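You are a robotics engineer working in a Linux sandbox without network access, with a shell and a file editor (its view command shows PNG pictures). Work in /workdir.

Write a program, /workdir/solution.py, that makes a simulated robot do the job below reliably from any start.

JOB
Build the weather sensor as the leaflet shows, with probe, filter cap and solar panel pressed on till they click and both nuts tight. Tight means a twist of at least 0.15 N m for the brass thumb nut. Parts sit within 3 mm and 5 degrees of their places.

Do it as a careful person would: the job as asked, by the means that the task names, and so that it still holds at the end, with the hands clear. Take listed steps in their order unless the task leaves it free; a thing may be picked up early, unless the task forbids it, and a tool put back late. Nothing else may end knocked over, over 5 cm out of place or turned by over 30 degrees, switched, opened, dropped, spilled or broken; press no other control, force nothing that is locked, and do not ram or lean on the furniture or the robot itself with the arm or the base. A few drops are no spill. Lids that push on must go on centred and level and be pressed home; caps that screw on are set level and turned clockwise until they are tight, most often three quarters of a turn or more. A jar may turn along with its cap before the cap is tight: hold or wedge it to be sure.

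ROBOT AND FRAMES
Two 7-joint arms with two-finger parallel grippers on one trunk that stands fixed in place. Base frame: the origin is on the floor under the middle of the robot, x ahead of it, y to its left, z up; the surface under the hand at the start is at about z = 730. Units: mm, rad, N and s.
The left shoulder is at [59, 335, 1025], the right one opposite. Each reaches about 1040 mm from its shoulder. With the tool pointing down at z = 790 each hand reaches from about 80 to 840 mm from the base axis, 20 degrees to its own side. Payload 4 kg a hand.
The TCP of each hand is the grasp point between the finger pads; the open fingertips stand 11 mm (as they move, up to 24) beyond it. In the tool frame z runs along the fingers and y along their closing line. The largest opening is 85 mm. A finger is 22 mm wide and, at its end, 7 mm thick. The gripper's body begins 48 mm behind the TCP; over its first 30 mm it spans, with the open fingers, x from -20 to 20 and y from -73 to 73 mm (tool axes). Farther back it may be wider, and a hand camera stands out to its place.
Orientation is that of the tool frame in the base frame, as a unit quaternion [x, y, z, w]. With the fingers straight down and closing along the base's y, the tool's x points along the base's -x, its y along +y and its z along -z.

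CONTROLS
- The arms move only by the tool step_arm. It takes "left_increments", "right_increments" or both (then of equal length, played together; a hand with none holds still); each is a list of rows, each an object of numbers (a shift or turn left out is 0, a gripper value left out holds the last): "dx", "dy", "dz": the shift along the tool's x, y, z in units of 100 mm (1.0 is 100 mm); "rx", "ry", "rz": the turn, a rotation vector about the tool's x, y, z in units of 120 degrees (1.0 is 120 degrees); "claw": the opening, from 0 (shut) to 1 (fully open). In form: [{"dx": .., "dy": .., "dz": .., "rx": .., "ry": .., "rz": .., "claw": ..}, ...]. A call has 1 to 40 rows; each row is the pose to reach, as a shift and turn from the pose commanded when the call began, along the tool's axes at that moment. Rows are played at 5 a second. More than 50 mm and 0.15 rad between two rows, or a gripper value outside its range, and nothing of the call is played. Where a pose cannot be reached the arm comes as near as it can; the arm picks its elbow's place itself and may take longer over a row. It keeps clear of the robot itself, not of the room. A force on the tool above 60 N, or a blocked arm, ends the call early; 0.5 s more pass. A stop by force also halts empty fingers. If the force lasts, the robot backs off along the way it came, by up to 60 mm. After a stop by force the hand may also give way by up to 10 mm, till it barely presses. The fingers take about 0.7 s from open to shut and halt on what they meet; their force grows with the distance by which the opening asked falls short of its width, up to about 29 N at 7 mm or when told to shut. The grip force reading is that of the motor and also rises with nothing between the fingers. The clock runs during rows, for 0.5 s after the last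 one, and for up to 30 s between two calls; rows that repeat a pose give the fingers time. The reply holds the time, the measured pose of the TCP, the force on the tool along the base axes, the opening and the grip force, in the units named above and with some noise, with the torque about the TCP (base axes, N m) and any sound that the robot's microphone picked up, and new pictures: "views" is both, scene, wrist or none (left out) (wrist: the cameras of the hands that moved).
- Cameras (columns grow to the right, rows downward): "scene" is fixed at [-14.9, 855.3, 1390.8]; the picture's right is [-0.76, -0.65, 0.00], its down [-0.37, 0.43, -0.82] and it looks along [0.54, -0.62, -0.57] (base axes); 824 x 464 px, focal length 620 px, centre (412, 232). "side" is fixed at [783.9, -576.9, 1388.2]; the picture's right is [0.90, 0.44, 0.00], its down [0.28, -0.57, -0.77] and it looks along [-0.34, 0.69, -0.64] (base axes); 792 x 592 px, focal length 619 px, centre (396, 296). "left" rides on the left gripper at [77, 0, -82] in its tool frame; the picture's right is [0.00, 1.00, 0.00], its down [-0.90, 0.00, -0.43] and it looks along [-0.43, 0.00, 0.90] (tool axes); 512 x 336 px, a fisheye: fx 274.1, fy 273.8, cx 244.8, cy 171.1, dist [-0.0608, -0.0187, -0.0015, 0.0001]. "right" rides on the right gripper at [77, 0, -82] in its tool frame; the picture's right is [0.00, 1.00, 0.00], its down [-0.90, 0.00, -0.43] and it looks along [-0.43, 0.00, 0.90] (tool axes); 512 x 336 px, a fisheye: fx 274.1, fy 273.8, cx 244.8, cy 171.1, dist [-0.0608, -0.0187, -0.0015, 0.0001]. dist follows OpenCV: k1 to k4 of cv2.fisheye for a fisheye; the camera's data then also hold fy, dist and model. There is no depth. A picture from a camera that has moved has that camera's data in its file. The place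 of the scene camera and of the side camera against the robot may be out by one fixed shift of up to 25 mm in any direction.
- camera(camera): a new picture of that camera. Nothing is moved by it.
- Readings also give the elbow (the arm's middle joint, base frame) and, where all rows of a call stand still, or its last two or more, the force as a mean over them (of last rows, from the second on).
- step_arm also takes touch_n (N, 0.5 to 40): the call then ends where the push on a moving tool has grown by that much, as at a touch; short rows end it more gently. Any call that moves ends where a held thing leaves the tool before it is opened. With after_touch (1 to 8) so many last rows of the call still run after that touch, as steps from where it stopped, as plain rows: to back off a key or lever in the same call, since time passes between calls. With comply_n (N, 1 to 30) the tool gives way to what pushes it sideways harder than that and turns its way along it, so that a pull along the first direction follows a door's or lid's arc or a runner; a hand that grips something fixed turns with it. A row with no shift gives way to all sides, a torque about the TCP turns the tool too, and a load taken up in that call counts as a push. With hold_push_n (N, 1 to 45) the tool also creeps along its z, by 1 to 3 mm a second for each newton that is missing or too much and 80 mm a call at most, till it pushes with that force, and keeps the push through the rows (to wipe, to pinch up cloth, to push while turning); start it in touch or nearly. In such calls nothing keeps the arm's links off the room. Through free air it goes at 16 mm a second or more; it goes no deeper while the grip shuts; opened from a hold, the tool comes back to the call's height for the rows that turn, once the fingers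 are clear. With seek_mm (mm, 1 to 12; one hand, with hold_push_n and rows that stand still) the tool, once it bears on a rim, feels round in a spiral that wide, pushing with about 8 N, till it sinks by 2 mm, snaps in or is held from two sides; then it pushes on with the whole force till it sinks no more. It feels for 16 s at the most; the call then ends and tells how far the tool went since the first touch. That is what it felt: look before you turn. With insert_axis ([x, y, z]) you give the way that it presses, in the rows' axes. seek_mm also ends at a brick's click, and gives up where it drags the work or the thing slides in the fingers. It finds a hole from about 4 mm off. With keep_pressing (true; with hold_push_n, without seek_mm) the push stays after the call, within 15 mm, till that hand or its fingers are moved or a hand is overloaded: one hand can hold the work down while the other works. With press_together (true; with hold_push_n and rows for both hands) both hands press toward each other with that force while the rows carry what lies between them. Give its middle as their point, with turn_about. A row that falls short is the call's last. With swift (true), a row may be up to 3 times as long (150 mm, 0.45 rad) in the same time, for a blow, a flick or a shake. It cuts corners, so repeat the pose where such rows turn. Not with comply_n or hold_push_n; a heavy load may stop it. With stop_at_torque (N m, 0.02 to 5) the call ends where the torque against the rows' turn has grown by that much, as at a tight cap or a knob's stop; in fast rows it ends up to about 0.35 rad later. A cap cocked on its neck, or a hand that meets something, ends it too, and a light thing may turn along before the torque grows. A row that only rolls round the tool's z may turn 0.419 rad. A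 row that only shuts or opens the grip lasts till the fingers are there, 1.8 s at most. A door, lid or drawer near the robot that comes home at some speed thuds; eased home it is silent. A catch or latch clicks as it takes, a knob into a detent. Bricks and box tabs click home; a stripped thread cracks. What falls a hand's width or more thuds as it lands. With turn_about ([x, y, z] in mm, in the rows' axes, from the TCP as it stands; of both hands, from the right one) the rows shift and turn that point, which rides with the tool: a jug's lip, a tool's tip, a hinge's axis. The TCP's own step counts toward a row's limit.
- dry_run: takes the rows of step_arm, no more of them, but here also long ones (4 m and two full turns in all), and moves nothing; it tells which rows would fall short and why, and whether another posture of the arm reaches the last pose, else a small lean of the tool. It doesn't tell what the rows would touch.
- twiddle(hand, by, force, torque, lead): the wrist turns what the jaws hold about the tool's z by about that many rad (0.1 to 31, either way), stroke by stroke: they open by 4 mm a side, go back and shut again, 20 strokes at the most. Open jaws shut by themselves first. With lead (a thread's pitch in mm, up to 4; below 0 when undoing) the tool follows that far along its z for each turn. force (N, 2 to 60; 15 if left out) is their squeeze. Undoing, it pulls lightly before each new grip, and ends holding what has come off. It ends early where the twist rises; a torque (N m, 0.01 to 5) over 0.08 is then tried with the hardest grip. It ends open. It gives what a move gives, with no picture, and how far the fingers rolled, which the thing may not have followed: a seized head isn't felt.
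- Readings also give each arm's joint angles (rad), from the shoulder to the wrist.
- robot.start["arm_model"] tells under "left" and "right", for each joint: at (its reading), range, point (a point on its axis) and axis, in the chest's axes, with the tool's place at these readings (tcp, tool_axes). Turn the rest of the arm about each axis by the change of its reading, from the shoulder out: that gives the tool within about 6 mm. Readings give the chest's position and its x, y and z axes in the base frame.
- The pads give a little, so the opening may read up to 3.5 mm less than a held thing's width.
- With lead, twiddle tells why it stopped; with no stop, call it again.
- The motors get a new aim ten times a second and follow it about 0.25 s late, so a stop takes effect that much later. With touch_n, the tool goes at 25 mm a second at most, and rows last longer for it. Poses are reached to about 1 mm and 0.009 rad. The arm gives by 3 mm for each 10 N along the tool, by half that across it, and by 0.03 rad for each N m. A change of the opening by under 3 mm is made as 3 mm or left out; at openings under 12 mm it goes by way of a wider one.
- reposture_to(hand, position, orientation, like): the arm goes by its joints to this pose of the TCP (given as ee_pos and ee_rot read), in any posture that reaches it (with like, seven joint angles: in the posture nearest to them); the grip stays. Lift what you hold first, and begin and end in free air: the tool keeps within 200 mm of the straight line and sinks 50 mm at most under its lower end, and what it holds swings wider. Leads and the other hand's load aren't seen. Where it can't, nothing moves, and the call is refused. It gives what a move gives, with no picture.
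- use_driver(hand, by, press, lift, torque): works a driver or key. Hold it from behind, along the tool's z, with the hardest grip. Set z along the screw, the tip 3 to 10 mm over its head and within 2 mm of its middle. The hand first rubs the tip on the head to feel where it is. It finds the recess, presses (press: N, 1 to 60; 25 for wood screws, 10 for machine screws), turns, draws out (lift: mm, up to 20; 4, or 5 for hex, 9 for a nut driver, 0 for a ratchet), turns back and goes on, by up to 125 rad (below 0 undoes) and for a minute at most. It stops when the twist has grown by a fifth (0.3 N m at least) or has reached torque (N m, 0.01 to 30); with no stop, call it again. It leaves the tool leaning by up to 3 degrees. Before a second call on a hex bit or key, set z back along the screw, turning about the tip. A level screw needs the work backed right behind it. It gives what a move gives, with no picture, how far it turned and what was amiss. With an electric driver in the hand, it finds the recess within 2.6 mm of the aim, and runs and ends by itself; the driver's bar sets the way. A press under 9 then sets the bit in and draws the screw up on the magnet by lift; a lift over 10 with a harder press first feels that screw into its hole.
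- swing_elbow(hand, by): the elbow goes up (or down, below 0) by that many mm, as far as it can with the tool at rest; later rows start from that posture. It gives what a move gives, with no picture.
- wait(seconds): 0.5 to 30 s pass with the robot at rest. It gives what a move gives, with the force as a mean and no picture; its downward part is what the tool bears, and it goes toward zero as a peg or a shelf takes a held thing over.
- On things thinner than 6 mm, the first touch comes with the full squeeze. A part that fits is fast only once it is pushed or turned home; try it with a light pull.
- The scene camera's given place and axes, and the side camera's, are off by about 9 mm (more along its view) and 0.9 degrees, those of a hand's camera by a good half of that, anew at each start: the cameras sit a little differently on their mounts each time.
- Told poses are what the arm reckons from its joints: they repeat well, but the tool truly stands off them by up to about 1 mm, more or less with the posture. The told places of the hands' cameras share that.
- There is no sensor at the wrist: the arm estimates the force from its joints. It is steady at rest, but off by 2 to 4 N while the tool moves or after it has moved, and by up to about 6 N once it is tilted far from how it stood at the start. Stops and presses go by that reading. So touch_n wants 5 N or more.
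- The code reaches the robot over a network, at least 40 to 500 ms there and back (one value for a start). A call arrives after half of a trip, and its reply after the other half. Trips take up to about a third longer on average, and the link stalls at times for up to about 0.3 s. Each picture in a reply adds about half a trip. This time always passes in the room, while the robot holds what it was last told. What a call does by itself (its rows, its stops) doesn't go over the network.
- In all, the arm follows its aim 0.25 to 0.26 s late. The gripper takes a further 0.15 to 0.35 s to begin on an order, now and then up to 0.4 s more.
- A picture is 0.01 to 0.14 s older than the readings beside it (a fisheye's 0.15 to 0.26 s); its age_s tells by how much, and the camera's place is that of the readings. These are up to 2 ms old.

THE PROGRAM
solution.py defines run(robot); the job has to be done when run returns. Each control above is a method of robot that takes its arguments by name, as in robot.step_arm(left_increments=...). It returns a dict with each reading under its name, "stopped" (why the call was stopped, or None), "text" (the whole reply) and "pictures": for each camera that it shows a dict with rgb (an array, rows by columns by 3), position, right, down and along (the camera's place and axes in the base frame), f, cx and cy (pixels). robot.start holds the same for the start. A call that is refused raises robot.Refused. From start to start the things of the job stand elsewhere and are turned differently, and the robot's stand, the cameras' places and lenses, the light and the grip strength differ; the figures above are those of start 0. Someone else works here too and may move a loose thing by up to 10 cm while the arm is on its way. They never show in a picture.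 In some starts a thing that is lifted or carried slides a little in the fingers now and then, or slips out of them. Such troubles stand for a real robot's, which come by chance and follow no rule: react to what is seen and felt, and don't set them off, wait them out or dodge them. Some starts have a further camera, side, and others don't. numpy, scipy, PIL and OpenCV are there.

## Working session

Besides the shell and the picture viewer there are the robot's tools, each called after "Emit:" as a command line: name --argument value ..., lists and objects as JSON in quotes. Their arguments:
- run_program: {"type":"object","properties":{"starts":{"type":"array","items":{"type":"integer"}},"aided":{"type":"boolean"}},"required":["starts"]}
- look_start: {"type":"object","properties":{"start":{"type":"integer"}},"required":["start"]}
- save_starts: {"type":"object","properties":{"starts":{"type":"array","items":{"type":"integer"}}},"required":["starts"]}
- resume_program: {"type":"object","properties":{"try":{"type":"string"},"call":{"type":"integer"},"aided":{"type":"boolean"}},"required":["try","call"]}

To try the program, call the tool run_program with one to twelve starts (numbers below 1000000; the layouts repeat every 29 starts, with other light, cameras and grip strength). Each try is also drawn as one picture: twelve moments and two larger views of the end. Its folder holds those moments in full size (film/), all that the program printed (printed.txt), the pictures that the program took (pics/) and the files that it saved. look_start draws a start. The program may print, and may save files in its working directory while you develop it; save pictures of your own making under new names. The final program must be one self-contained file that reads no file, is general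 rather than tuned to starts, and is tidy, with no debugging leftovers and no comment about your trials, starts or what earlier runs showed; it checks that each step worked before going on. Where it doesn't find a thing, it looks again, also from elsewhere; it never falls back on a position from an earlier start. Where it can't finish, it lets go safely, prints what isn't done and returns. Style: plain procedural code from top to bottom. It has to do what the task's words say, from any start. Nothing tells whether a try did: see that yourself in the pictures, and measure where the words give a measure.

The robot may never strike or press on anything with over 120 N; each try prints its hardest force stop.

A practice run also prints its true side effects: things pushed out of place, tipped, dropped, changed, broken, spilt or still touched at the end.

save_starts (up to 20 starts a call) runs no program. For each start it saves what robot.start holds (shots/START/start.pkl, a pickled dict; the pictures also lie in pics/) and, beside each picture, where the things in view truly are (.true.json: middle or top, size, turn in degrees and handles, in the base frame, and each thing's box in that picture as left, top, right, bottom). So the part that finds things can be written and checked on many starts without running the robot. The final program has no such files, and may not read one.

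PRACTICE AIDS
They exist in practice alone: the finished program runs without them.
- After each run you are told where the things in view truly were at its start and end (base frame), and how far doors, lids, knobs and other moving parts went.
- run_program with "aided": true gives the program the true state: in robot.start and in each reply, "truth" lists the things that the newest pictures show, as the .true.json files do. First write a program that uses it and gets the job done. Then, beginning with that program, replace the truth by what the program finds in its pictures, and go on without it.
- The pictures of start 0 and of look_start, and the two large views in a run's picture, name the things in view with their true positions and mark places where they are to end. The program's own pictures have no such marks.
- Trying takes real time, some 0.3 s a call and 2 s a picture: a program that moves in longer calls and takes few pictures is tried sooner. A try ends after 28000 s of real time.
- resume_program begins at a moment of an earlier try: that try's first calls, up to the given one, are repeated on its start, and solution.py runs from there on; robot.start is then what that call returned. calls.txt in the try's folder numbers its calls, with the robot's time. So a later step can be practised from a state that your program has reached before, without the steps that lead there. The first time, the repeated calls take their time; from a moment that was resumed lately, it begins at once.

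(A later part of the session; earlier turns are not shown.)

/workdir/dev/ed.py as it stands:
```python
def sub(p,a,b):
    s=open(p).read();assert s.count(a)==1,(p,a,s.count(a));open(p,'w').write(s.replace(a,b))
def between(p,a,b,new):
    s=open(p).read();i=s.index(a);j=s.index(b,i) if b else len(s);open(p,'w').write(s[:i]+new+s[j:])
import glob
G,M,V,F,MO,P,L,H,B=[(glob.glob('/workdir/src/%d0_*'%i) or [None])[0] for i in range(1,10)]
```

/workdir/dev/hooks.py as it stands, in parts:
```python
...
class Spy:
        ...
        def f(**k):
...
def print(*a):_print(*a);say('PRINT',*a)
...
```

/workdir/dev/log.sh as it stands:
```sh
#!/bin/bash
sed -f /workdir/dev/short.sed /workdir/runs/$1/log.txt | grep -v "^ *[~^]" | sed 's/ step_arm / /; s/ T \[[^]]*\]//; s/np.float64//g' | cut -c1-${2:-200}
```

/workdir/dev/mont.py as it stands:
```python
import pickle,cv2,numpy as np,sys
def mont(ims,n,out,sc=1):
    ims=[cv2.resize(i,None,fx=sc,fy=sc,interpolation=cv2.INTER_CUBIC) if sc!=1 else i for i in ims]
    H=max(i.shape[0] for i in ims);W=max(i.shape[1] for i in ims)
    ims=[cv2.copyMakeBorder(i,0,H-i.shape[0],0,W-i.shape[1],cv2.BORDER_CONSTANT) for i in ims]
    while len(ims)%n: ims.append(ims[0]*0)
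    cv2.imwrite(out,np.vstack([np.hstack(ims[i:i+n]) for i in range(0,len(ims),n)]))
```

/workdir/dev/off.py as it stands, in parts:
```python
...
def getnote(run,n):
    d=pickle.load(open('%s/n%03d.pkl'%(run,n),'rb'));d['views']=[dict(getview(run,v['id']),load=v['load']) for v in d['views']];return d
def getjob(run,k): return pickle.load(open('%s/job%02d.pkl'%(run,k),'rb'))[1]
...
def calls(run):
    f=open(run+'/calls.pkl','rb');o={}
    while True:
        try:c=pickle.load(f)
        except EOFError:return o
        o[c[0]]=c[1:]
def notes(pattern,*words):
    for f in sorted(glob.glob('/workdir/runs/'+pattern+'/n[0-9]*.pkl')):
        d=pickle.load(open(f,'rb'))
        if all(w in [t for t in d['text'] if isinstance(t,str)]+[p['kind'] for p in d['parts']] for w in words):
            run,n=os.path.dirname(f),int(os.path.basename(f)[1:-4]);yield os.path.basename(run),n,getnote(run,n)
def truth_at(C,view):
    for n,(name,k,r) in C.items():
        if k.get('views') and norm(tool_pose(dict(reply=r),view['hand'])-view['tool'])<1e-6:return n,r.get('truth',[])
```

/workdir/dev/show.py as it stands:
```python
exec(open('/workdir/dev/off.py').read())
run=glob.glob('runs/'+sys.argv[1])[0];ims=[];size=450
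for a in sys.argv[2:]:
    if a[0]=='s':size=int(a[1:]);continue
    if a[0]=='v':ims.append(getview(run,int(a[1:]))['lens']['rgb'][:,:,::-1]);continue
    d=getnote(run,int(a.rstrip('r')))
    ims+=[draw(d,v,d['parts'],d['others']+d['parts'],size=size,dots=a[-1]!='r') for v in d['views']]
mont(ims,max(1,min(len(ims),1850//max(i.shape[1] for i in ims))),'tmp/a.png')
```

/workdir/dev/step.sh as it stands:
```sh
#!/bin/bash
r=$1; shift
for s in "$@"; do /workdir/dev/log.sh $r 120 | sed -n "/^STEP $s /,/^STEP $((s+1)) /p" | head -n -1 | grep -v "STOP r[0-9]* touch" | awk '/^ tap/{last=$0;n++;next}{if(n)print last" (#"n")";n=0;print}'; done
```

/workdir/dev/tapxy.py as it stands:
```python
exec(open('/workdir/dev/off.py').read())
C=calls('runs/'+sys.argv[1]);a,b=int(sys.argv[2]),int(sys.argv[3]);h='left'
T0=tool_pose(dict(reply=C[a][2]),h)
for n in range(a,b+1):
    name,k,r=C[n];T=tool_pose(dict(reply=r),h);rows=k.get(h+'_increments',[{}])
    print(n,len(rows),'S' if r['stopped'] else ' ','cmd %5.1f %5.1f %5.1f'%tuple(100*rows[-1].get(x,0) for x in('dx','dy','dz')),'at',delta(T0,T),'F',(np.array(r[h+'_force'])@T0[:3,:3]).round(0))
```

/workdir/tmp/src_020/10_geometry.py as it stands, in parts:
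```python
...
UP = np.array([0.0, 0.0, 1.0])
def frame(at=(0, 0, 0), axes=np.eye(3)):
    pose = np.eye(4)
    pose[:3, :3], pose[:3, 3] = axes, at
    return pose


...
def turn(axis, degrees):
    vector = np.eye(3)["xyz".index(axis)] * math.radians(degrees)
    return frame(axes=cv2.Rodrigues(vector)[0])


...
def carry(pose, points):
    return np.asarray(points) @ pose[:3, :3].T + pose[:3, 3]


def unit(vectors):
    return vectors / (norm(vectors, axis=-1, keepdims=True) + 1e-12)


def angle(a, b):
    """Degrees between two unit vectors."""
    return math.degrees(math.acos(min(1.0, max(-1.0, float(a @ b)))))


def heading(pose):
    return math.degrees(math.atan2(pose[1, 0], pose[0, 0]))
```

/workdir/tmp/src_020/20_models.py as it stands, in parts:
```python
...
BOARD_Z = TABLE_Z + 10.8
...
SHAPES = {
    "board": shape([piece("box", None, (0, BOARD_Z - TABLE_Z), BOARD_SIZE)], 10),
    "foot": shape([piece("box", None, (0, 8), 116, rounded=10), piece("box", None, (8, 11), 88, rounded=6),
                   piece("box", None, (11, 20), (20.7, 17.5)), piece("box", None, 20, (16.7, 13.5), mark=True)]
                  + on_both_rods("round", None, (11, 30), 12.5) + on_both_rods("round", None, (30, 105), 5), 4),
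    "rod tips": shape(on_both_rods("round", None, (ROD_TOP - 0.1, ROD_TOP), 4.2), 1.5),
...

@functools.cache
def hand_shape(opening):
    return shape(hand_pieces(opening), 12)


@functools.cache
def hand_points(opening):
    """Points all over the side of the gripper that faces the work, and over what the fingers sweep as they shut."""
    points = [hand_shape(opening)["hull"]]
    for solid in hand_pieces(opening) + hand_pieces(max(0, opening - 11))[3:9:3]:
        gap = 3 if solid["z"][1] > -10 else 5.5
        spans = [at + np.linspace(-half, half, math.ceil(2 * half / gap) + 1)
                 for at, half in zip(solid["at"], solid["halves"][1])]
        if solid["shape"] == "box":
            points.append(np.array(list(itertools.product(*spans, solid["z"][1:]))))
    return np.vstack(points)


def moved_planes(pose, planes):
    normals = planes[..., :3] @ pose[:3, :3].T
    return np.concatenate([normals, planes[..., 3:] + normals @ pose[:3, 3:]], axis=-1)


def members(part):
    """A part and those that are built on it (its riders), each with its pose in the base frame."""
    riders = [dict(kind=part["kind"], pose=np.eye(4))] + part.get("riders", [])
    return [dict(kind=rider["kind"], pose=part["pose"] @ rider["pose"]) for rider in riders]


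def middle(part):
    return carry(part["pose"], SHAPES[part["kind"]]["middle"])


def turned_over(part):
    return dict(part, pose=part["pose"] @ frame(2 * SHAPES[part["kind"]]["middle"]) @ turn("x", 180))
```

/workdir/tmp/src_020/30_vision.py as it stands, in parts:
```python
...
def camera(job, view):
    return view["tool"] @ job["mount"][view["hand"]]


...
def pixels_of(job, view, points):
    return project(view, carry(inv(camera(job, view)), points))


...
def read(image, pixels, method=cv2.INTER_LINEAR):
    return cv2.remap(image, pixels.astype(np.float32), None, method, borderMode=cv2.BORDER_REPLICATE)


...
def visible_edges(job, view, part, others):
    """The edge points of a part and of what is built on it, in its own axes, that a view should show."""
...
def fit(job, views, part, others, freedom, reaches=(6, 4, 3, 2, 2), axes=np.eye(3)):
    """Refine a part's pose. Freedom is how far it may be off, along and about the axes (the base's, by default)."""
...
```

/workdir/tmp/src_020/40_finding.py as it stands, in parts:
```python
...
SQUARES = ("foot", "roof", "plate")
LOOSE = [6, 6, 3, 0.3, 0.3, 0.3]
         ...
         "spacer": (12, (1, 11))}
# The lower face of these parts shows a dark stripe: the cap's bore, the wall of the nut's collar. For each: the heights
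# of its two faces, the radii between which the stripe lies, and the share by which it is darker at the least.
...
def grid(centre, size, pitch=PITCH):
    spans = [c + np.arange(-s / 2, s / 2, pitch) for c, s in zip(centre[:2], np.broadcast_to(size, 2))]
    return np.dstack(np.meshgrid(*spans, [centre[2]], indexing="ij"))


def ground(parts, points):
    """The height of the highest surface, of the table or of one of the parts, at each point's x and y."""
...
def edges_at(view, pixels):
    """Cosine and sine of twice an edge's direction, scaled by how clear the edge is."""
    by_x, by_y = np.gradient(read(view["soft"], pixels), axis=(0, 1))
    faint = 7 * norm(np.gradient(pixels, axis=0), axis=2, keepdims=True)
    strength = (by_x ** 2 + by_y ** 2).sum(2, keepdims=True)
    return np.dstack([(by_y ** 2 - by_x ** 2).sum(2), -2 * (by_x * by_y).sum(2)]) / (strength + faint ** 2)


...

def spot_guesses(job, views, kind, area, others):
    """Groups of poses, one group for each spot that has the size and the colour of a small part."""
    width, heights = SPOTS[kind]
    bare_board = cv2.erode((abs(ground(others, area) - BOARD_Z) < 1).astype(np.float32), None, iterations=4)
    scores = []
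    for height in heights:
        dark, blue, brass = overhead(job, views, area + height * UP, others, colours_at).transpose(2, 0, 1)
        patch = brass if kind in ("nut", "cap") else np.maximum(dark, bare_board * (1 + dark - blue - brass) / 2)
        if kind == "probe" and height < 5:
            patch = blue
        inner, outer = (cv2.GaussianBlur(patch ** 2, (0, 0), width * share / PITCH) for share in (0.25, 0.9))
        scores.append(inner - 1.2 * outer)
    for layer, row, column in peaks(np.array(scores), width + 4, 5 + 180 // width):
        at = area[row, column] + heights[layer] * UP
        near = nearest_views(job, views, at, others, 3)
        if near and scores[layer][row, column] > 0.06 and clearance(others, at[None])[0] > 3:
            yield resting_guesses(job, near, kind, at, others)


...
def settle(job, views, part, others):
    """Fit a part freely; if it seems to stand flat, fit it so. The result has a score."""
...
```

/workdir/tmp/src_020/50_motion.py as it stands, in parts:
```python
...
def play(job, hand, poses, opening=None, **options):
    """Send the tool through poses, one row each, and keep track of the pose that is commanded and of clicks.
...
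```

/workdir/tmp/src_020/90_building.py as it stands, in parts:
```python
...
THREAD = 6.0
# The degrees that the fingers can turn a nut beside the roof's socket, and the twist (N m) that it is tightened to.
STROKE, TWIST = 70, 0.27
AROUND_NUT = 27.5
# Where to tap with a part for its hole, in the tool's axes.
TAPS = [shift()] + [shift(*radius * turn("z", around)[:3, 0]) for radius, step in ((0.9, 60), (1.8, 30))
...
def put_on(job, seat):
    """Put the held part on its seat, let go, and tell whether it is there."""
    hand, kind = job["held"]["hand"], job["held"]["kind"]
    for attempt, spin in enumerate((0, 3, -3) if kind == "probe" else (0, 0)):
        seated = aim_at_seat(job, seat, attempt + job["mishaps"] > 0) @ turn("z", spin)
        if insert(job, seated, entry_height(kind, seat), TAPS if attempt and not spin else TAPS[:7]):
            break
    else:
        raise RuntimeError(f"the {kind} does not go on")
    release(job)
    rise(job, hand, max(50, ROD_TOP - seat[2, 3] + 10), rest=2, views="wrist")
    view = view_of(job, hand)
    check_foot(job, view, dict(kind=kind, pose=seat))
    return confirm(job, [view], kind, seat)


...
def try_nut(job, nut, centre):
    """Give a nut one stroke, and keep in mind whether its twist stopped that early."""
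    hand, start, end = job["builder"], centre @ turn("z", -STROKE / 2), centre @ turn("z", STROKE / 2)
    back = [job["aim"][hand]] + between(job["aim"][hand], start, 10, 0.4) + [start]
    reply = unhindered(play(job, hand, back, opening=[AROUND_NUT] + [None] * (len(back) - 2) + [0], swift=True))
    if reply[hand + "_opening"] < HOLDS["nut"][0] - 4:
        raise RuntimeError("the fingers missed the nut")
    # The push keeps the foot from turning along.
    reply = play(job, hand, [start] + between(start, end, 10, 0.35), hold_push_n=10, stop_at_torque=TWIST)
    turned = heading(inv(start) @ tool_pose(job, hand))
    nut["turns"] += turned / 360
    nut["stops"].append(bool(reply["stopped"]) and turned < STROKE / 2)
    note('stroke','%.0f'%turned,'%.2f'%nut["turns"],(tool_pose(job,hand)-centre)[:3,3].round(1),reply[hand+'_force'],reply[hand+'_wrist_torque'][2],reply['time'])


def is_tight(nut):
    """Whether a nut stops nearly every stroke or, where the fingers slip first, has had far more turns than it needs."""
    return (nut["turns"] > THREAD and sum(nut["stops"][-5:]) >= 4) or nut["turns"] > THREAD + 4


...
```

```bash
cd /workdir && for r in 119 121 128 129 136 142 144; do echo == $r; dev/log.sh 020_start$r 140 | sed -n '/^STEP 0 /,/^STEP 1 /p' | grep -E "PLAN|inspect|grasp|grip|foot|tap" | cut -c1-110| awk '/^ tap/{last=$0;n++;next}{print}END{print last" #"n}'; done; echo; dev/step.sh 020_start137 0 | cut -c1-130
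```

```text
== 119
 PLAN foot [717. 157. 793.] tilt 0 left stand lean 0 cost 0.2
 inspect foot 0.61 -0.3 0 0 0 0 -0.1 n1
 grasp 18.0 -0.2 -0.2 0.1 0.1 0.1 0
 foot again 0.67 23.6 19.5 0.1 0 0 -0.1 n2
 foot 0.69 1 0 0 0 0 0 0.1 n3
 PLAN probe [488. 332. 752.] tilt 0 left seat lean 0 cost 0.7
 inspect probe 0.52 0.2 -0.6 0 0 0 -3.7 n4
 grasp 15.6 0 -0.2 0.6 -0.1 0.1 -0.1
 grip 0.53 0 0.4 0.4 0 0 -0.9 n5
 foot 0.72 1 0.1 0 0 0 0 -0.2 n6
 foot 0.56 1 -0.2 0 0.1 0 0 0.2 n7
 foot 0.65 2 0.1 -0.1 0 0 0 -0.1 n8
 tap [0. 0.] False -6.9 #1
== 121
 PLAN probe [509. 272. 763.] tilt 0 left seat lean 0 cost 0.3
 inspect probe 0.37 0.4 0.2 0 0 0 -2.9 n1
 grasp 15.7 -0.2 -0.4 0.1 -0.1 -0.1 0.1
 grip 0.47 0 0.1 -0.3 0 -0.1 -3.6 n2
 foot 0.61 1 -0.4 -0.5 0 0 0 -0.1 n3
 foot 0.54 2 0.6 0.6 0 0 0 0.1 n4
 foot 0.63 2 0 -0.2 0 0 0 -0.1 n5
 tap [-0.4 0.8] False -7.2 #7
== 128
 PLAN probe [541. 427. 752.] tilt 0 left seat lean 0 cost 0.6
 inspect probe 0.54 0.1 0.4 0 0 0 2.5 n1
 grasp 15.5 -0.1 0.1 0 -0.2 0 -0.2
 grip 0.43 0 0.3 -0.6 0 -0.1 0 n2
 foot 0.69 1 0.2 -0.4 0 0 0 0.1 n3
 foot 0.58 1 0.1 -0.1 0 0 0 0 n4
 foot 0.65 2 0 0 0 0 0 -0.2 n5
 tap [0. 0.] False -7.4 #1
== 129
 PLAN probe [476. 284. 763.] tilt 0 left seat lean 0 cost 1.0
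 inspect probe 0.47 0.3 -0.3 0 0 0 -77.0 n1
 PLAN probe [476. 284. 763.] tilt 0 left seat lean 0 cost 0.6
 inspect probe 0.46 -0.1 -0.1 0 0 0 -1.0 n2
 grasp 15.5 0 0.4 0.3 -0.3 -0.1 -0.1
 grip 0.52 0 0.4 -0.2 0.3 -0.1 -1.3 n3
 foot 0.63 1 0.4 -0.3 0 0 0 0.1 n4
 foot 0.58 1 -0.2 0.1 0.1 0 0 0.3 n5
 foot 0.65 2 0 -0.1 0 0 0 -0.2 n6
 tap [0.5 0.8] False -7.3 #5
== 136
 PLAN probe [469. 176. 763.] tilt 0 left seat lean 0 cost 0.9
 inspect probe 0.45 0.1 -0.2 0 0 0 2.2 n1
 grasp 15.6 0 -0.9 0.5 0.1 -0.2 0
 grip 0.43 0 0.5 -0.2 0 -0.1 2.0 n2
 foot 0.61 1 -0.2 -0.3 0 0 0 -0.3 n3
 foot 0.64 1 0 0.1 0.1 0 0 0.3 n4
 foot 0.68 2 0.2 0 0 0 0 0.1 n5
 tap [0.5 0.8] False -7.3 #5
== 142
 PLAN probe [437. 268. 752.] tilt 0 left seat lean 0 cost 1.6
 inspect probe 0.59 -0.1 -0.2 0 0 0 1.0 n1
 grasp 15.6 -0.1 0.2 0.4 0.1 -0.1 0
 grip 0.45 0 0.5 -0.2 0 -0.1 -0.3 n2
 foot 0.59 1 -0.2 -0.1 0 0 0 -0.1 n3
 foot 0.59 1 0.6 0.5 0 0 0 0.2 n4
 foot 0.65 2 -0.3 -0.6 0 0 0 0 n5
 tap [0. 0.] False -7.3 #1
== 144
 PLAN probe [526. 221. 738.] tilt 89 left stand lean -52 cost 10.3
 inspect probe 0.55 1.5 -4.4 -0.1 1.5 0.2 -1.7 n1
 PLAN probe [526. 220. 733.] tilt 91 left lie lean -90 cost 10.9
 inspect probe 0.31 -0.5 1.7 0 0.7 0.3 2.1 n2
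 grasp 15.9 -0.3 -0.1 0.2 -0.3 -0.1 0
 PLAN probe [686. 375. 749.] tilt 90 left stand lean 52 cost 6.3
 inspect probe 0.48 0.1 -0.5 -0.5 -0.1 1.2 91.3 n3
 grasp 15.9 -0.2 -0.1 -0.1 -0.1 -0.2 0
 PLAN probe [686. 375. 763.] tilt 0 left seat lean 0 cost 0.5
 inspect probe 0.50 -0.8 -0.3 0.4 0 0 85.7 n4
 PLAN probe [687. 375. 763.] tilt 0 left seat lean 0 cost 0.8
 inspect probe 0.50 0.1 0.1 0.1 0 0 1.6 n5
 grasp 15.5 -0.2 -0.7 0.4 -0.1 -0.1 0.1
 grip 0.49 0 0.4 -0.1 0 -0.1 2.7 n6
 foot 0.75 1 -0.7 -0.6 0 0 0 0 n7
 foot 0.57 1 0.3 -0.1 0.1 0 0 -0.1 n8
 foot 0.66 2 -0.3 -0.3 0 0 0 0.1 n9
 tap [-0.5 -0.8] False -6.7 #4

STEP 0 probe call 40 t 85.0 real 298
 PLAN probe [428. 231. 737.] tilt 90 left lie lean -90 cost 12.0
 inspect probe 0.54 0.2 2.1 -0.6 2.2 0.3 -1.9 n1
 grasp 15.2 0.2 -0.4 0.3 0.1 -0.1 0
 set down True -0.1 -0.2 -1.1 0.1 0 0
 PLAN probe [496. 376. 749.] tilt 90 left stand lean -52 cost 8.1
 inspect probe 0.47 -1.6 -0.1 1.1 -1.3 1.2 -86.7 n2
 grasp 16.0 0.5 0 0.1 0 0 0.1
 set down True -1.1 -0.2 -0.7 0.1 0.2 -0.1
 PLAN probe [496. 376. 763.] tilt 0 left seat lean 0 cost 0.3
 inspect probe 0.45 2.2 1.3 0 0 0 -81.0 n3
 PLAN probe [495. 378. 763.] tilt 0 left seat lean 0 cost 0.6
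 inspect probe 0.38 0 -0.8 0 0 0 -1.1 n4
 grasp 15.6 0 -0.1 0.3 -0.2 0 0
 grip 0.39 0 0.6 -0.2 0.1 -0.1 0.6 n5
 foot 0.59 1 0 -0.5 0 0 0 0 n6
 foot 0.56 1 0.1 0.3 0 0 0 0.1 n7
 tap [-0.4 0.8] True -1.6 (#7)
 grip 0.41 0 -0.1 0 0 -0.1 0.2 n8
 foot 0.57 1 -0.2 -0.3 0 0 0 -0.2 n9
 foot 0.58 1 0.1 0.3 0 0 0 0.2 n10
 tap [-0.4 0.8] True -1.3 (#7)
 grip 0.40 0 -0.1 0 0 -0.1 0.5 n11
 foot 0.62 1 -0.1 -0.3 0 0 0 -0.1 n12
 foot 0.55 1 0.3 0.5 0 0.1 0 0.1 n13
 tap [-0.4 0.8] True 1.2 (#7)
PRINT Trying again: the probe does not go on.
 set down True 0.3 -0.3 -2.6 0 0.1 0.2
 PLAN probe [ 561. -104. 763.] tilt 0 left seat lean 0 cost 0.3
 inspect probe 0.34 0.6 0.4 0.2 0 0 -3.7 n14
 grasp 15.6 -0.1 0.2 0.6 -0.1 -0.1 -0.1
 grip 0.42 0 0.5 0.6 0.2 -0.3 -5.7 n15
 foot 0.56 1 -0.5 -0.5 0 0 0 -0.3 n16
 foot 0.54 2 0.3 0.4 0 0 0 0.3 n17
 tap [-0.4 0.8] False -1.6 (#7)
 grip 0.42 0 0 0.1 0 -0.2 1.3 n18
 foot 0.58 1 0 0 0 0 0 -0.2 n19
 foot 0.55 2 -0.1 0 0 0 0 0.2 n20
 tap [-0.4 0.8] True 0.1 (#7)
 grip 0.44 0 0 -0.1 0 -0.1 0.3 n21
 foot 0.56 1 0.1 -0.6 0 0 0 -0.2 n22
 foot 0.55 1 -0.2 0.3 0 0 0 0.3 n23
 tap [0. 0.] False -6.7 (#1)
 down True 2.4 of 9
 ! 172 t432.0 heard: snap F [-5.2, 4.7, 17.8] op 15.6
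 pressed 18 1.1
 foot 0.60 2 0.3 0.1 0 0 0 -0.1 n24
 on seat 0.39 0.1 -0.1 -0.1 0.1 -0.2 0.1 n25
```

```bash
cd /workdir && cat > tmp/t.py <<'E'
exec(open('/workdir/dev/off.py').read())
for run in sorted(glob.glob('runs/020*')):
  C=calls(run)
  for r,n,d in notes(os.path.basename(run),'grip','probe'):
    c,T=truth_at(C,d['views'][-1]);p=d['parts'][0]
    t=[t for t in T if 'probe' in t['name']];f=[t for t in T if 'foot' in t['name']]
    if t:print(r[-3:],n,'yaw est %.1f true %.0f tilt %s'%(heading(p['pose']),t[0]['yaw'],t[0]['tilt']),(middle(p)-t[0]['centre']).round(1),'foot',f and (f[0]['yaw'],f[0]['centre']),'toolyaw %.0f'%heading(d['views'][-1]['tool']))
E
python tmp/t.py; python dev/tapxy.py 020_start137 84 172 | cut -c1-150 | head -70
```

```text
119 5 yaw est -42.9 true -44 tilt 0 [-0.3 -0.   0.9] foot (-44.0, [687.0, 159.0, 794.0]) toolyaw -44
121 2 yaw est 93.5 true 93 tilt 0 [ 0.3 -0.1  0.1] foot (-90.0, [563.0, 135.0, 794.0]) toolyaw -90
128 2 yaw est 90.0 true 90 tilt 0 [-0.3 -0.3  0.4] foot (-90.0, [663.0, 235.0, 794.0]) toolyaw -90
129 3 yaw est -88.5 true -89 tilt 1 [ 0.2  0.3 -0.1] foot (-90.0, [563.0, 185.0, 794.0]) toolyaw -90
136 2 yaw est -92.0 true -93 tilt 1 [-1.2 -0.8  0.2] foot (-90.0, [563.0, 85.0, 794.0]) toolyaw -90
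137 5 yaw est -90.4 true -92 tilt 1 [-0.3  1.2 -0.4] foot (-90.0, [563.0, 85.0, 794.0]) toolyaw -90
137 8 yaw est -90.3 true -92 tilt 0 [-0.1  1.   0.2] foot (-90.0, [564.0, 85.0, 794.0]) toolyaw -90
137 11 yaw est -90.4 true -91 tilt 0 [-0.4  1.3  0.3] foot (-90.0, [564.0, 85.0, 794.0]) toolyaw -89
137 15 yaw est -84.4 true -86 tilt 0 [-0.2  0.9 -0. ] foot (-90.0, [564.0, 85.0, 794.0]) toolyaw -90
137 18 yaw est -91.2 true -92 tilt 0 [-0.   1.   0.2] foot (-90.0, [564.0, 85.0, 794.0]) toolyaw -96
137 21 yaw est -90.1 true -91 tilt 0 [-0.4  0.5 -0. ] foot (-90.0, [564.0, 85.0, 794.0]) toolyaw -94
142 2 yaw est -89.6 true -89 tilt 0 [-0.3 -0.5  0.4] foot (-90.0, [563.0, 85.0, 794.0]) toolyaw -90
144 6 yaw est -92.7 true 86 tilt 0 [ 1.  -0.2  0.7] foot (-90.0, [663.0, 85.0, 794.0]) toolyaw 90
84 1   cmd   0.0   0.0   0.0 at 0.0 0.0 0.0 -0.0 0.0 0.0 F [-1. -1.  1.]
85 3   cmd   0.0   0.0   9.4 at -0.3 0.3 8.5 0.2 0.0 -0.1 F [ 1. -1.  0.]
86 3   cmd -60.0 -21.1   0.2 at -60.4 -20.5 9.1 -0.0 0.3 -0.3 F [ 1. -1. -1.]
87 23   cmd  -0.1  -0.2 100.0 at -59.4 -20.8 109.7 -0.0 0.3 -0.3 F [-0. -2.  0.]
88 1   cmd  -0.1   0.3   2.0 at -59.3 -20.6 111.7 -0.1 0.2 -0.3 F [-0. -2.  0.]
89 12 S cmd  -0.0  -0.0  12.0 at -59.5 -20.5 116.6 -0.1 0.2 -0.4 F [-1. -1.  0.]
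90 12 S cmd   0.9  -0.0   6.7 at -59.0 -21.0 116.1 -0.1 0.2 -0.4 F [ 0. -2.  0.]
91 12 S cmd  -1.8  -0.0   7.2 at -60.4 -20.6 116.4 -0.1 0.2 -0.4 F [-1. -1. -0.]
92 12 S cmd   0.4  -0.8   6.9 at -60.1 -21.8 115.4 -0.1 0.2 -0.4 F [-1.  1. -0.]
93 12 S cmd   0.9   1.5   7.9 at -59.7 -20.2 117.0 -0.0 0.3 -0.4 F [-1.  0. -0.]
94 12 S cmd  -0.0  -1.6   6.3 at -59.1 -21.2 116.1 -0.1 0.2 -0.4 F [-0. -0.  1.]
95 12 S cmd  -0.9   1.5   7.2 at -59.8 -20.2 116.9 -0.0 0.3 -0.4 F [-2. -1.  1.]
96 4   cmd   0.1   0.3 -117.1 at -60.4 -19.7 0.3 -0.1 0.2 -0.3 F [-0. -1.  1.]
97 1   cmd   0.0   0.0   0.0 at -0.2 -1.6 -0.3 -0.0 0.2 -0.4 F [-1. -0.  1.]
98 3   cmd  -0.0  -0.0   9.4 at -0.1 -0.8 8.9 -0.0 0.3 -0.3 F [-2.  0. -0.]
99 3   cmd -59.8 -20.2   0.0 at -59.9 -20.6 9.3 -0.0 0.3 -0.4 F [ 0. -1.  0.]
100 23   cmd  -0.3  -0.3 100.0 at -59.1 -21.0 109.2 -0.0 0.3 -0.3 F [ 1. -2. -1.]
101 1   cmd  -0.1   0.3   2.0 at -58.9 -20.9 110.9 -0.0 0.3 -0.9 F [ 0. -1. -0.]
102 12 S cmd  -0.0  -0.0  12.0 at -59.4 -20.3 116.2 -0.1 0.2 2.4 F [-1. -1. -1.]
103 12 S cmd   0.9  -0.0   7.1 at -59.3 -20.6 116.2 -0.1 0.2 2.4 F [-1. -0. -0.]
104 12 S cmd  -1.8  -0.0   7.1 at -60.4 -20.5 116.2 -0.1 0.4 2.4 F [-1.  1.  1.]
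105 12 S cmd   0.4  -0.8   7.1 at -60.3 -21.1 115.9 -0.1 0.2 2.4 F [-1.  0. -0.]
106 12   cmd   0.9   1.5   7.4 at -59.5 -20.2 116.6 0.1 0.2 2.3 F [ -3.   2. -10.]
107 12 S cmd  -0.0  -1.6   0.0 at -59.0 -21.4 115.6 -0.1 0.2 2.4 F [-0.  0. -0.]
108 12 S cmd  -0.9   1.5   7.7 at -59.7 -20.3 116.6 0.0 0.3 2.3 F [ 0. -0. -1.]
109 4   cmd   0.3   0.4 -116.8 at -60.1 -19.2 -0.8 0.1 0.2 2.3 F [-1.  0.  1.]
110 1   cmd   0.0   0.0   0.0 at 0.3 -1.0 -0.3 -0.1 0.2 -0.8 F [-1. -0.  1.]
111 3   cmd  -0.0  -0.0   9.3 at 0.6 -1.5 8.8 -0.1 0.2 -0.8 F [-1. -0.  1.]
112 3   cmd -59.9 -20.3  -0.0 at -59.8 -20.1 9.4 -0.2 0.6 -1.2 F [-0.  0.  3.]
113 23   cmd  -0.5  -0.3 100.0 at -59.4 -20.8 108.9 -0.2 0.6 -1.2 F [-0. -2.  0.]
114 1   cmd  -0.3   0.4   2.0 at -59.6 -19.9 111.1 -0.2 0.6 -1.2 F [-0. -2.  0.]
115 12 S cmd  -0.1  -0.1  12.0 at -59.8 -20.4 114.1 -0.1 0.6 -4.4 F [-1. -0. -0.]
116 12 S cmd   0.9  -0.0   9.1 at -58.6 -20.8 113.1 -0.1 0.6 -4.4 F [-2. -0.  0.]
117 12 S cmd  -1.8  -0.0  10.1 at -60.1 -20.4 114.1 -0.1 0.6 -4.4 F [-1. -1. -1.]
118 12 S cmd   0.4  -0.8   9.2 at -60.1 -20.5 114.1 -0.1 0.6 -4.4 F [-1. -0. -0.]
119 12 S cmd   0.9   1.5   9.2 at -59.4 -19.9 113.9 -0.1 0.6 -4.4 F [-3. -0.  0.]
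120 12 S cmd  -0.0  -1.6   9.3 at -59.2 -20.9 113.6 -0.2 0.6 -4.4 F [-3.  1.  0.]
121 12 S cmd  -0.9   1.5   9.7 at -59.7 -20.5 114.0 -0.1 0.6 -4.4 F [-2. -0.  0.]
122 1   cmd   0.0   0.0   0.0 at -60.1 -20.1 113.7 0.1 0.6 -4.4 F [-2. -2.  0.]
123 4   cmd   0.5   0.5 -114.2 at -60.7 -19.0 -0.9 -0.3 0.5 -4.4 F [ 1. -1.  2.]
124 1   cmd   0.0   0.0   0.0 at 130.7 -17.7 -0.3 -0.2 0.5 -31.0 F [-3. -1.  1.]
125 5   cmd  -0.6  -0.3 110.7 at 130.2 -17.5 110.2 -0.1 0.6 -31.0 F [-1. -0.  2.]
126 11 S cmd  -0.1  -0.1  28.0 at 130.4 -17.9 132.3 -0.1 0.6 -31.0 F [ 1. -1. -0.]
127 2   cmd   0.0  -0.0  -0.0 at 130.4 -17.9 132.3 -0.1 0.6 -31.0 F [ 1. -1.  0.]
128 3   cmd   0.3   0.1 -50.0 at 130.4 -18.0 81.7 -0.1 0.6 -31.0 F [-2. -1.  3.]
129 6   cmd   0.4   0.2 -83.1 at 129.9 -17.3 -1.1 -0.1 0.6 -31.0 F [ 1. -2.  2.]
130 1   cmd   0.0   0.0   0.0 at 130.2 -17.5 -15.5 -0.4 0.3 -115.8 F [0. 0. 2.]
131 1   cmd  -0.0   0.0   0.0 at 130.2 -17.5 -15.5 -0.4 0.3 -115.8 F [1. 0. 2.]
132 1   cmd   0.0   0.0   0.0 at 130.1 -17.2 -1.0 0.0 0.1 -29.8 F [-0. -1.  2.]
133 5   cmd   0.0   0.0  80.2 at 130.4 -17.1 79.5 -0.1 0.1 -29.8 F [-1. -0.  1.]
134 1   cmd   0.6  -0.4   7.8 at 131.3 -17.5 87.0 -0.0 0.2 -26.2 F [ 0. -1. -0.]
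135 10   cmd   0.0  -0.0  47.0 at 131.0 -17.4 134.7 -0.1 0.1 -26.3 F [ 0. -2.  0.]
136 2   cmd  -0.0   0.0   0.0 at 130.8 -17.5 133.8 -0.1 0.1 -26.3 F [ 0. -1.  1.]
137 3   cmd  -0.0   0.0 -55.0 at 130.7 -17.2 78.2 -0.0 0.2 -26.2 F [-1. -0.  2.]
138 3   cmd  -0.0   0.0 -79.9 at 130.3 -17.4 -0.9 -0.0 0.2 -26.3 F [-1.  0.  1.]
139 1   cmd   0.0   0.0   0.0 at -0.4 -0.3 -0.3 0.1 0.2 -0.3 F [ 2. -1.  0.]
140 3   cmd   0.0  -0.0   9.5 at -0.1 0.3 9.5 0.0 0.2 0.2 F [-0. -1.  0.]
141 3   cmd -59.5 -21.0  -0.7 at -59.6 -21.1 8.3 -0.6 0.2 5.9 F [ 0. -1.  2.]
142 23   cmd  -0.3  -0.5 100.0 at -59.6 -20.9 108.6 -0.6 0.2 5.8 F [-2. -1.  1.]
143 1   cmd  -0.3   0.4   2.0 at -59.8 -20.8 110.9 -0.6 0.2 5.8 F [-2. -1.  1.]
144 12 S cmd  -0.0  -0.1  12.0 at -59.7 -20.5 116.1 -0.6 0.2 5.8 F [-2. -0.  0.]
145 12 S cmd   0.9  -0.0   6.5 at -59.3 -20.9 115.7 -0.6 0.2 5.8 F [ 0. -2.  1.]
146 12 S cmd  -1.8  -0.0   6.9 at -60.0 -20.6 116.1 -0.6 0.2 5.8 F [-0. -1.  2.]
147 12 S cmd   0.4  -0.8   6.5 at -59.9 -21.6 115.4 -0.6 0.2 5.8 F [-1.  1.  1.]
148 12 S cmd   0.9   1.5   7.2 at -59.7 -20.5 115.9 -0.6 0.2 5.8 F [-0. -2. -0.]
149 12 S cmd  -0.0  -1.6   6.7 at -59.1 -21.3 115.6 -0.6 0.2 5.8 F [ 0. -0. -0.]
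150 12   cmd  -0.9   1.5   7.0 at -60.1 -20.7 116.2 -0.4 0.4 5.8 F [ -2.  -1. -10.]
151 4   cmd   0.4   0.7 -122.8 at -60.3 -19.4 -0.8 -0.6 0.2 5.8 F [-1. -1.  2.]
152 1   cmd   0.0   0.0   0.0 at -2.6 5.5 -0.6 -0.6 0.2 5.8 F [-2. -2.  1.]
153 3   cmd  -0.0  -0.0   8.5 at -2.2 6.0 8.2 -0.6 0.2 5.8 F [-1. -1.  1.]
```

```bash
cd /workdir && grep -l "seek_mm" runs/*/solution.py | head -20; ls dev tmp | head -120 | tr '\n' ' '; grep -h -i "felt\|spiral\|seek" runs/*/log.txt | cut -c1-260 | head -20
```

```text
runs/007_start2/solution.py
runs/007_start4/solution.py
runs/008_start17/solution.py
runs/008_start2/solution.py
runs/008_start24/solution.py
runs/008_start4/solution.py
runs/009_start4/solution.py
runs/010_start4/solution.py
runs/011_start4/solution.py
runs/012_start4/solution.py
runs/013_start4/solution.py
runs/014_start4/solution.py
runs/015_start4/solution.py
runs/016_start58/solution.py
runs/016_start61/solution.py
runs/016_start78/solution.py
runs/016_start86/solution.py
runs/017_start0/solution.py
runs/017_start17/solution.py
runs/017_start2/solution.py
dev: board0.py build.py ed.py hand.py hooks.py kin0.py lay.py lib0.py lint.py log.sh measure.py measure2.py mont.py nuts.py off.py ov2.py overview.py rolls.py short.sed show.py step.sh t1.py t10.py t11.py t2.py t20.py t21.py t22.py t23.py t24.py t25.py t26.py t27.py t28.py t29.py t3.py t30.py t4.py t5.py t6.py t7.py t8.py t9.py taps.py tapxy.py vis0.py  tmp: a.png b.png cap.png job12.pkl k.py nut.png o0 o1 o1.txt o2.txt o3.txt o4.txt p0.txt p1.txt solution_020.py src_020 src_v1 t.py t30.py t31.py t32.py t33.py t34.py t35.py t36.py t37.py t38.py t39.py t40.py t41.py tr0.pkl tr1.pkl x1.py x2.py x3.py 
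```

```bash
cd /workdir && grep -h -B6 -A8 "seek_mm" runs/016_start58/solution.py | head -50; cat > tmp/t.py <<'E'
exec(open('/workdir/dev/off.py').read())
for run in sorted(glob.glob('runs/0*')):
  if not os.path.exists(run+'/calls.pkl'):continue
  C=calls(run)
  for n,(name,k,r) in C.items():
    if 'seek_mm' in k:
      x=[l for l in r['text'].split('\n') if l.strip() and not l.startswith(('left_','right_','chest','time'))]
      print(run[5:],n,k['seek_mm'],k['hold_push_n'],' | '.join(x)[:260])
E
python tmp/t.py | head -30
```

```text
    touched = lower(job, hand, seated, heights, 6)
    note('down',touched,round(height(),1),'of',round(entry,1))
    if touched and kind in PRESSED:
        play(job, hand, [job["aim"][hand]] * 12, hold_push_n=12 if job["clicked"] else 20, comply_n=3)
        note('pressed',round(height(),1))
        if not job["clicked"]:
            play(job, hand, [job["aim"][hand]] * 12, hold_push_n=28, seek_mm=3)
            note('sought',round(height(),1))
        return job["clicked"] or height() < entry - 5
    if touched and height() > max(rest + 3, entry - 8):
        play(job, hand, [job["aim"][hand]] * 15, hold_push_n=6, seek_mm=3)
        note('sought',round(height(),1))
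    return touched and height() < rest + (3 if kind == "nut" else 7)


def on_seat(job, views, kind, seat):
    """A part as the views show it on its seat or on the way down to it; None where they don't."""
    part = dict(kind=kind, pose=job["foot"]["pose"] @ seat)
    heights = [shift(z=z) for z in np.arange(0, entry_height(kind, seat), 3)]
```

```bash
cd /workdir && cat > tmp/e.py <<'E'
exec(open('dev/ed.py').read())
sub(B,'(0, 3, -3) if kind == "probe"','(0, 0, 3, -3) if kind == "probe"')
sub(B,'''    # The push keeps the foot from turning along.
    reply = play(job, hand, [start] + between(start, end, 10, 0.35), hold_push_n=10, stop_at_torque=TWIST)
''','''    # The arm's own friction can feel like a tight nut, so the twist only counts once the thread is used up.
    twist = TWIST if nut["turns"] > TURNS else 2 * TWIST
    # The push keeps the foot from turning along.
    reply = play(job, hand, [start] + between(start, end, 10, 0.35), hold_push_n=10, stop_at_torque=twist)
''')
sub(B,'''STROKE, TWIST = 70, 0.27
''','''STROKE, TWIST = 70, 0.27
TURNS = 6.7
''')
sub(B,'''(nut["turns"] > THREAD and sum(nut["stops"][-5:]) >= 4) or nut["turns"] > THREAD + 4''','''(nut["turns"] > TURNS and sum(nut["stops"][-4:]) >= 3) or nut["turns"] > TURNS + 2''')
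E
python tmp/e.py; dev/log.sh 019_start113 130 | tail -32; python dev/show.py '019_start113' 30r 31r s220
```

```text
 search plate .
 PLAN plate [512. 427. 752.] tilt 0 left seat lean 0 cost 0.9
 inspect plate 0.69 0.1 0.4 0.2 0 0 -0.1 n33
 grasp 60.9 0.2 0 0.2 -0.1 -0.1 -0.2
 grip 0.62 0.6 0.4 5.0 -0.1 0.1 0.1 n34
 foot 0.28 2 -0.2 -0.6 0 0 0 1.0 n35
PRINT Trying again: the foot is not where it was.
 ! 171 t456.7 STOP r11 touch F [-0.8, 0.7, 1.6] op 60.9
 set down True 0 0 -0.7 -0.1 -0.1 0
 foot again 0.36 -0.6 -0.7 0 0 0 1.0 n36
 foot again 0.34 -0.5 -0.7 -0.1 0 0 1.0 n37
PRINT Trying again: the foot was not found again.
 foot again 0.35 -0.6 -0.7 0 0 -0.1 1.0 n38
 foot again 0.34 -0.6 -0.7 0 0 0 1.0 n39
PRINT Trying again: the foot was not found again.
 foot again 0.35 -0.6 -0.5 0 0 0 1.0 n40
 foot again 0.34 -0.6 -0.6 0 0 0 1.0 n41
PRINT Trying again: the foot was not found again.
 foot again 0.34 -0.7 -0.8 -0.1 0 0 0.9 n42
 foot again 0.33 -0.7 -0.6 -0.1 0 0 0.9 n43
PRINT Trying again: the foot was not found again.
 foot again 0.34 -0.7 -0.6 -0.1 0 -0.1 0.9 n44
 foot again 0.33 -0.7 -0.5 -0.1 -0.1 -0.1 0.9 n45
PRINT Trying again: the foot was not found again.
 foot again 0.36 -0.8 -0.5 0.1 0 0 1.0 n46
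 foot again 0.34 -0.7 -0.6 0 0 0 1.0 n47
PRINT Trying again: the foot was not found again.
 foot again 0.35 -0.7 -0.6 0 -0.1 -0.1 1.1 n48
 foot again 0.34 -0.6 -0.6 0 0 0 1.0 n49
PRINT Trying again: the foot was not found again.
PRINT Stopped, as too much went wrong. Not done: plate, spacer, spacer, plate, spacer, spacer, roof, nut, nut, panel.
END riders 5 t 803.8 real 1060
```

View /workdir/tmp/a.png

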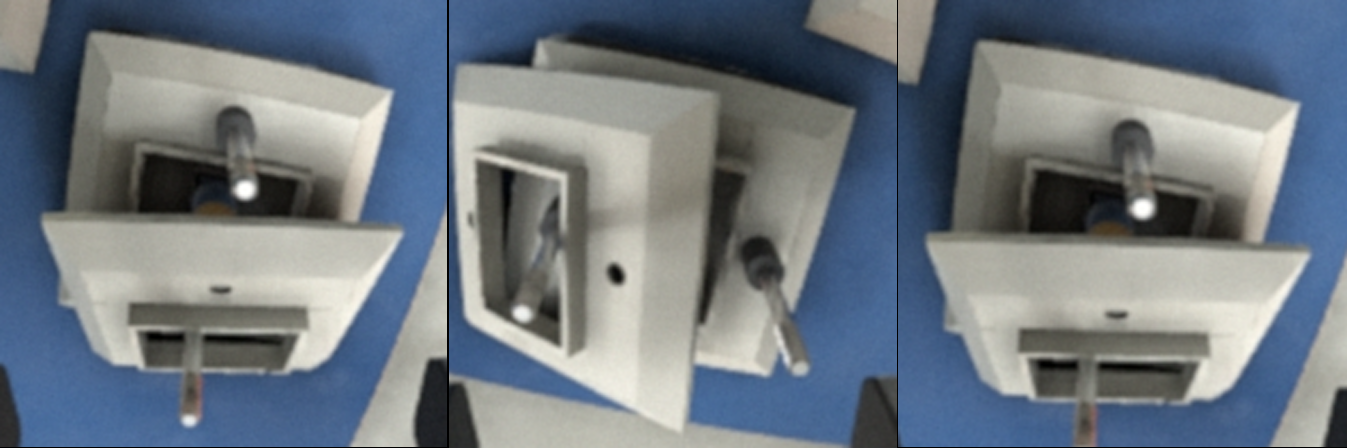

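```bash
cd /workdir && cat > tmp/e.py <<'E'
exec(open('dev/ed.py').read())
between(F,'@functools.cache\ndef attitudes','def spot_guesses','''@functools.cache
def attitudes(kind):
    """The ways that a part may stand, lean or lie."""
    spins = range(0, 90, 15) if kind in SQUARES else (0, 90) if kind in ("probe", "panel") else (0,)
    step = 15 if kind in SQUARES else 10 if kind == "panel" else 20
    return [[turn("z", yaw) @ turn("y", tilt) @ turn("z", spin) @ frame(-SHAPES[kind]["middle"])
             for yaw in range(0, 360 if tilt % 180 else spins[-1] + 1, step) for spin in spins] for tilt in TILTS[kind]]


def resting_guesses(job, views, kind, at, width, others):
    """The poses, resting on what lies in a square around a spot, in which a part's edges best match the pictures'."""
    form = SHAPES[kind]
    area = grid(at, width + max(130, 3 * form["radius"]), 1.0)
    heights = cv2.erode(ground(others, area).astype(np.float32), None, iterations=2)
    blur = max(1.0, form["radius"] / 18)
    maps = [cv2.GaussianBlur(edges_at(view, pixels_of(job, view, area)), (0, 0), blur) for view in views]
    places = grid(at, width, 2 * blur).reshape(-1, 3)
    guesses = []
    for turns in attitudes(kind):
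        tried = []
        for pose in turns:
            hull = carry(pose, form["hull"][::3])
            under = read(heights, (places[:, None] + hull - area[0, 0])[..., 1::-1]) - hull[:, 2]
            places[:, 2] = under.max(1)
            matches, count = 0, 20
            for view, edge_map in zip(views, maps):
                eye = camera(job, view)[:3, 3]
                edges = visible_edges(job, view, dict(kind=kind, pose=frame(at) @ pose), [])[::2]
                if len(edges):
                    rays = places[:, None] + carry(pose, edges[:, :3]) - eye
                    cells = eye + rays * (at[2] - eye[2]) / rays[..., 2:] - area[0, 0]
                    along = edges[:, 3:] @ pose[:3, :3].T
                    x, y, _ = unit(along - along[:, 2:] * (at - eye) / (at - eye)[2]).T
                    matches += (read(edge_map, cells[..., 1::-1]) * np.c_[x * x - y * y, 2 * x * y]).sum((1, 2))
                    count += len(edges)
            tried.append((np.max(matches) / count, frame(places[np.argmax(matches)]) @ pose))
        guesses += sorted(tried, key=lambda guess: -guess[0])[:2]
    return [pose for _, pose in sorted(guesses, key=lambda guess: -guess[0])[:5]]


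''')
sub(F,'resting_guesses(job, near, kind, at, others)','resting_guesses(job, near, kind, at, 44 if kind in ("probe", "panel") else 20, others)')
sub(F,'''# The lower face of these''','''TILTS = {"panel": (0, 25, 50, 90, 180), "probe": (0, 70, 90, 110), "spacer": (0, 30, 60, 90), "plate": (12, 27, 42, 57),
         "roof": (12, 27, 42, 57), "cap": (0, 30, 60, 90, 120, 180), "nut": (0, 25, 50, 90, 130, 155, 180)}
# The lower face of these''')
E
python tmp/e.py; cat > tmp/t.py <<'E'
exec(open('/workdir/dev/off.py').read())
run='runs/019_start113';C=calls(run);job=getjob(run,5)
for n in (36,37):
    d=getnote(run,n);views=d['views'];c,T=truth_at(C,views[-1]);print([t for t in T if 'plate' in t['name']][:3]) if n==36 else 0
    others=[job['board']]+members(job['foot'])
    t=time.time();at=np.r_[middle(job['foot'])[:2],BOARD_Z+40]
    G=resting_guesses(job,views,'plate',at,240,others);print('time',time.time()-t)
    for g in G:
      for q in (0,90):
        p=dict(kind='plate',pose=g@turn('z',q));f=fit(job,views,p,others,LOOSE,(12,12,10,8,8,6));s=settle(job,views,f,others)
        print(middle(p).round(),round(angle(g[:3,2],UP)),round(heading(p['pose'])),'->',middle(s).round(),round(angle(s['pose'][:3,2],UP)),round(heading(s['pose'])),'%.2f'%s['score'])
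E
python tmp/t.py
```

```text
[{'name': 'louvre plate', 'centre': [564.0, 84.0, 771.0], 'size': [112.0, 112.0, 22.0], 'yaw': -89.0, 'tilt': 0, 'foot_top_z': [760.0, 782.0]}, {'name': 'louvre plate', 'centre': [561.0, 275.0, 752.0], 'size': [112.0, 112.0, 22.0], 'yaw': -30.0, 'tilt': 0, 'foot_top_z': [741.0, 763.0]}, {'name': 'louvre plate', 'centre': [555.0, 125.0, 783.0], 'size': [112.0, 112.0, 22.0], 'yaw': 99.0, 'tilt': 36, 'foot_top_z': [741.0, 826.0]}]
time 25.100072145462036
[556. 120. 787.] 42 105 -> [555. 125. 784.] 35 99 0.62
[556. 120. 787.] 42 -165 -> [555. 125. 784.] 35 -171 0.49
[556. 120. 794.] 42 110 -> [555. 125. 784.] 35 99 0.62
[556. 120. 794.] 42 -169 -> [555. 125. 784.] 35 -171 0.49
[556. 120. 783.] 27 105 -> [555. 125. 784.] 35 99 0.62
[556. 120. 783.] 27 -165 -> [555. 125. 784.] 35 -171 0.49
[556. 120. 786.] 27 107 -> [555. 125. 784.] 35 99 0.62
[556. 120. 786.] 27 -167 -> [555. 125. 784.] 35 -171 0.49
[496. 181. 809.] 57 -134 -> [497. 188. 807.] 60 -140 0.13
[496. 181. 809.] 57 -76 -> [497. 187. 807.] 59 -82 0.11
time 44.36444854736328
[556. 120. 787.] 42 105 -> [555. 125. 784.] 35 99 0.62
[556. 120. 787.] 42 -165 -> [555. 125. 784.] 35 -171 0.47
[556. 120. 783.] 27 105 -> [555. 125. 784.] 35 99 0.62
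[556. 120. 783.] 27 -165 -> [555. 125. 784.] 35 -171 0.47
[556. 120. 794.] 42 110 -> [555. 125. 784.] 35 99 0.62
[556. 120. 794.] 42 -169 -> [555. 125. 784.] 35 -171 0.47
[556. 120. 786.] 27 107 -> [555. 125. 784.] 35 99 0.62
[556. 120. 786.] 27 -167 -> [555. 125. 784.] 35 -171 0.47
[556. 112. 782.] 12 105 -> [557. 113. 787.] 20 100 0.24
[556. 112. 782.] 12 -165 -> [557. 114. 785.] 21 -170 0.24
```

```bash
cd /workdir && dev/log.sh 019_start89 170 | tail -12; for r in 119 142 137; do dev/log.sh 020_start$r 170 | grep -B4 -A12 "left the tool; the" | grep -v "tap\|touch" | cut -c1-150 | head -20; echo; done
```

```text
 foot 0.52 2 2.2 1.9 0 0 0 -0.3 n106
 tips False 0.00 0 0 0 0 0 0
 nut 0.72 [-0.6 -0.1 1.4] n107
STEP 14 panel call 590 t 1413.4 real 4124
 PLAN panel [ 744. -222. 752.] tilt 0 right stand lean 0 cost 1.0
 inspect panel 0.50 0 0.3 0 0 0 1.3 n108
 grasp 69.9 -0.2 0.2 0.6 0.1 -0.2 -0.1
 ! 600 reposture_to t1435.5 STOP heard: thud | stopped (right hand): the held thing left the tool F [-0.4, -0.4, 1.0] op 50.2
PRINT Trying again: a move was stopped: stopped (right hand): the held thing left the tool.
 search panel .
TIME UP
END riders 14 t 1462.2 real 4215
```

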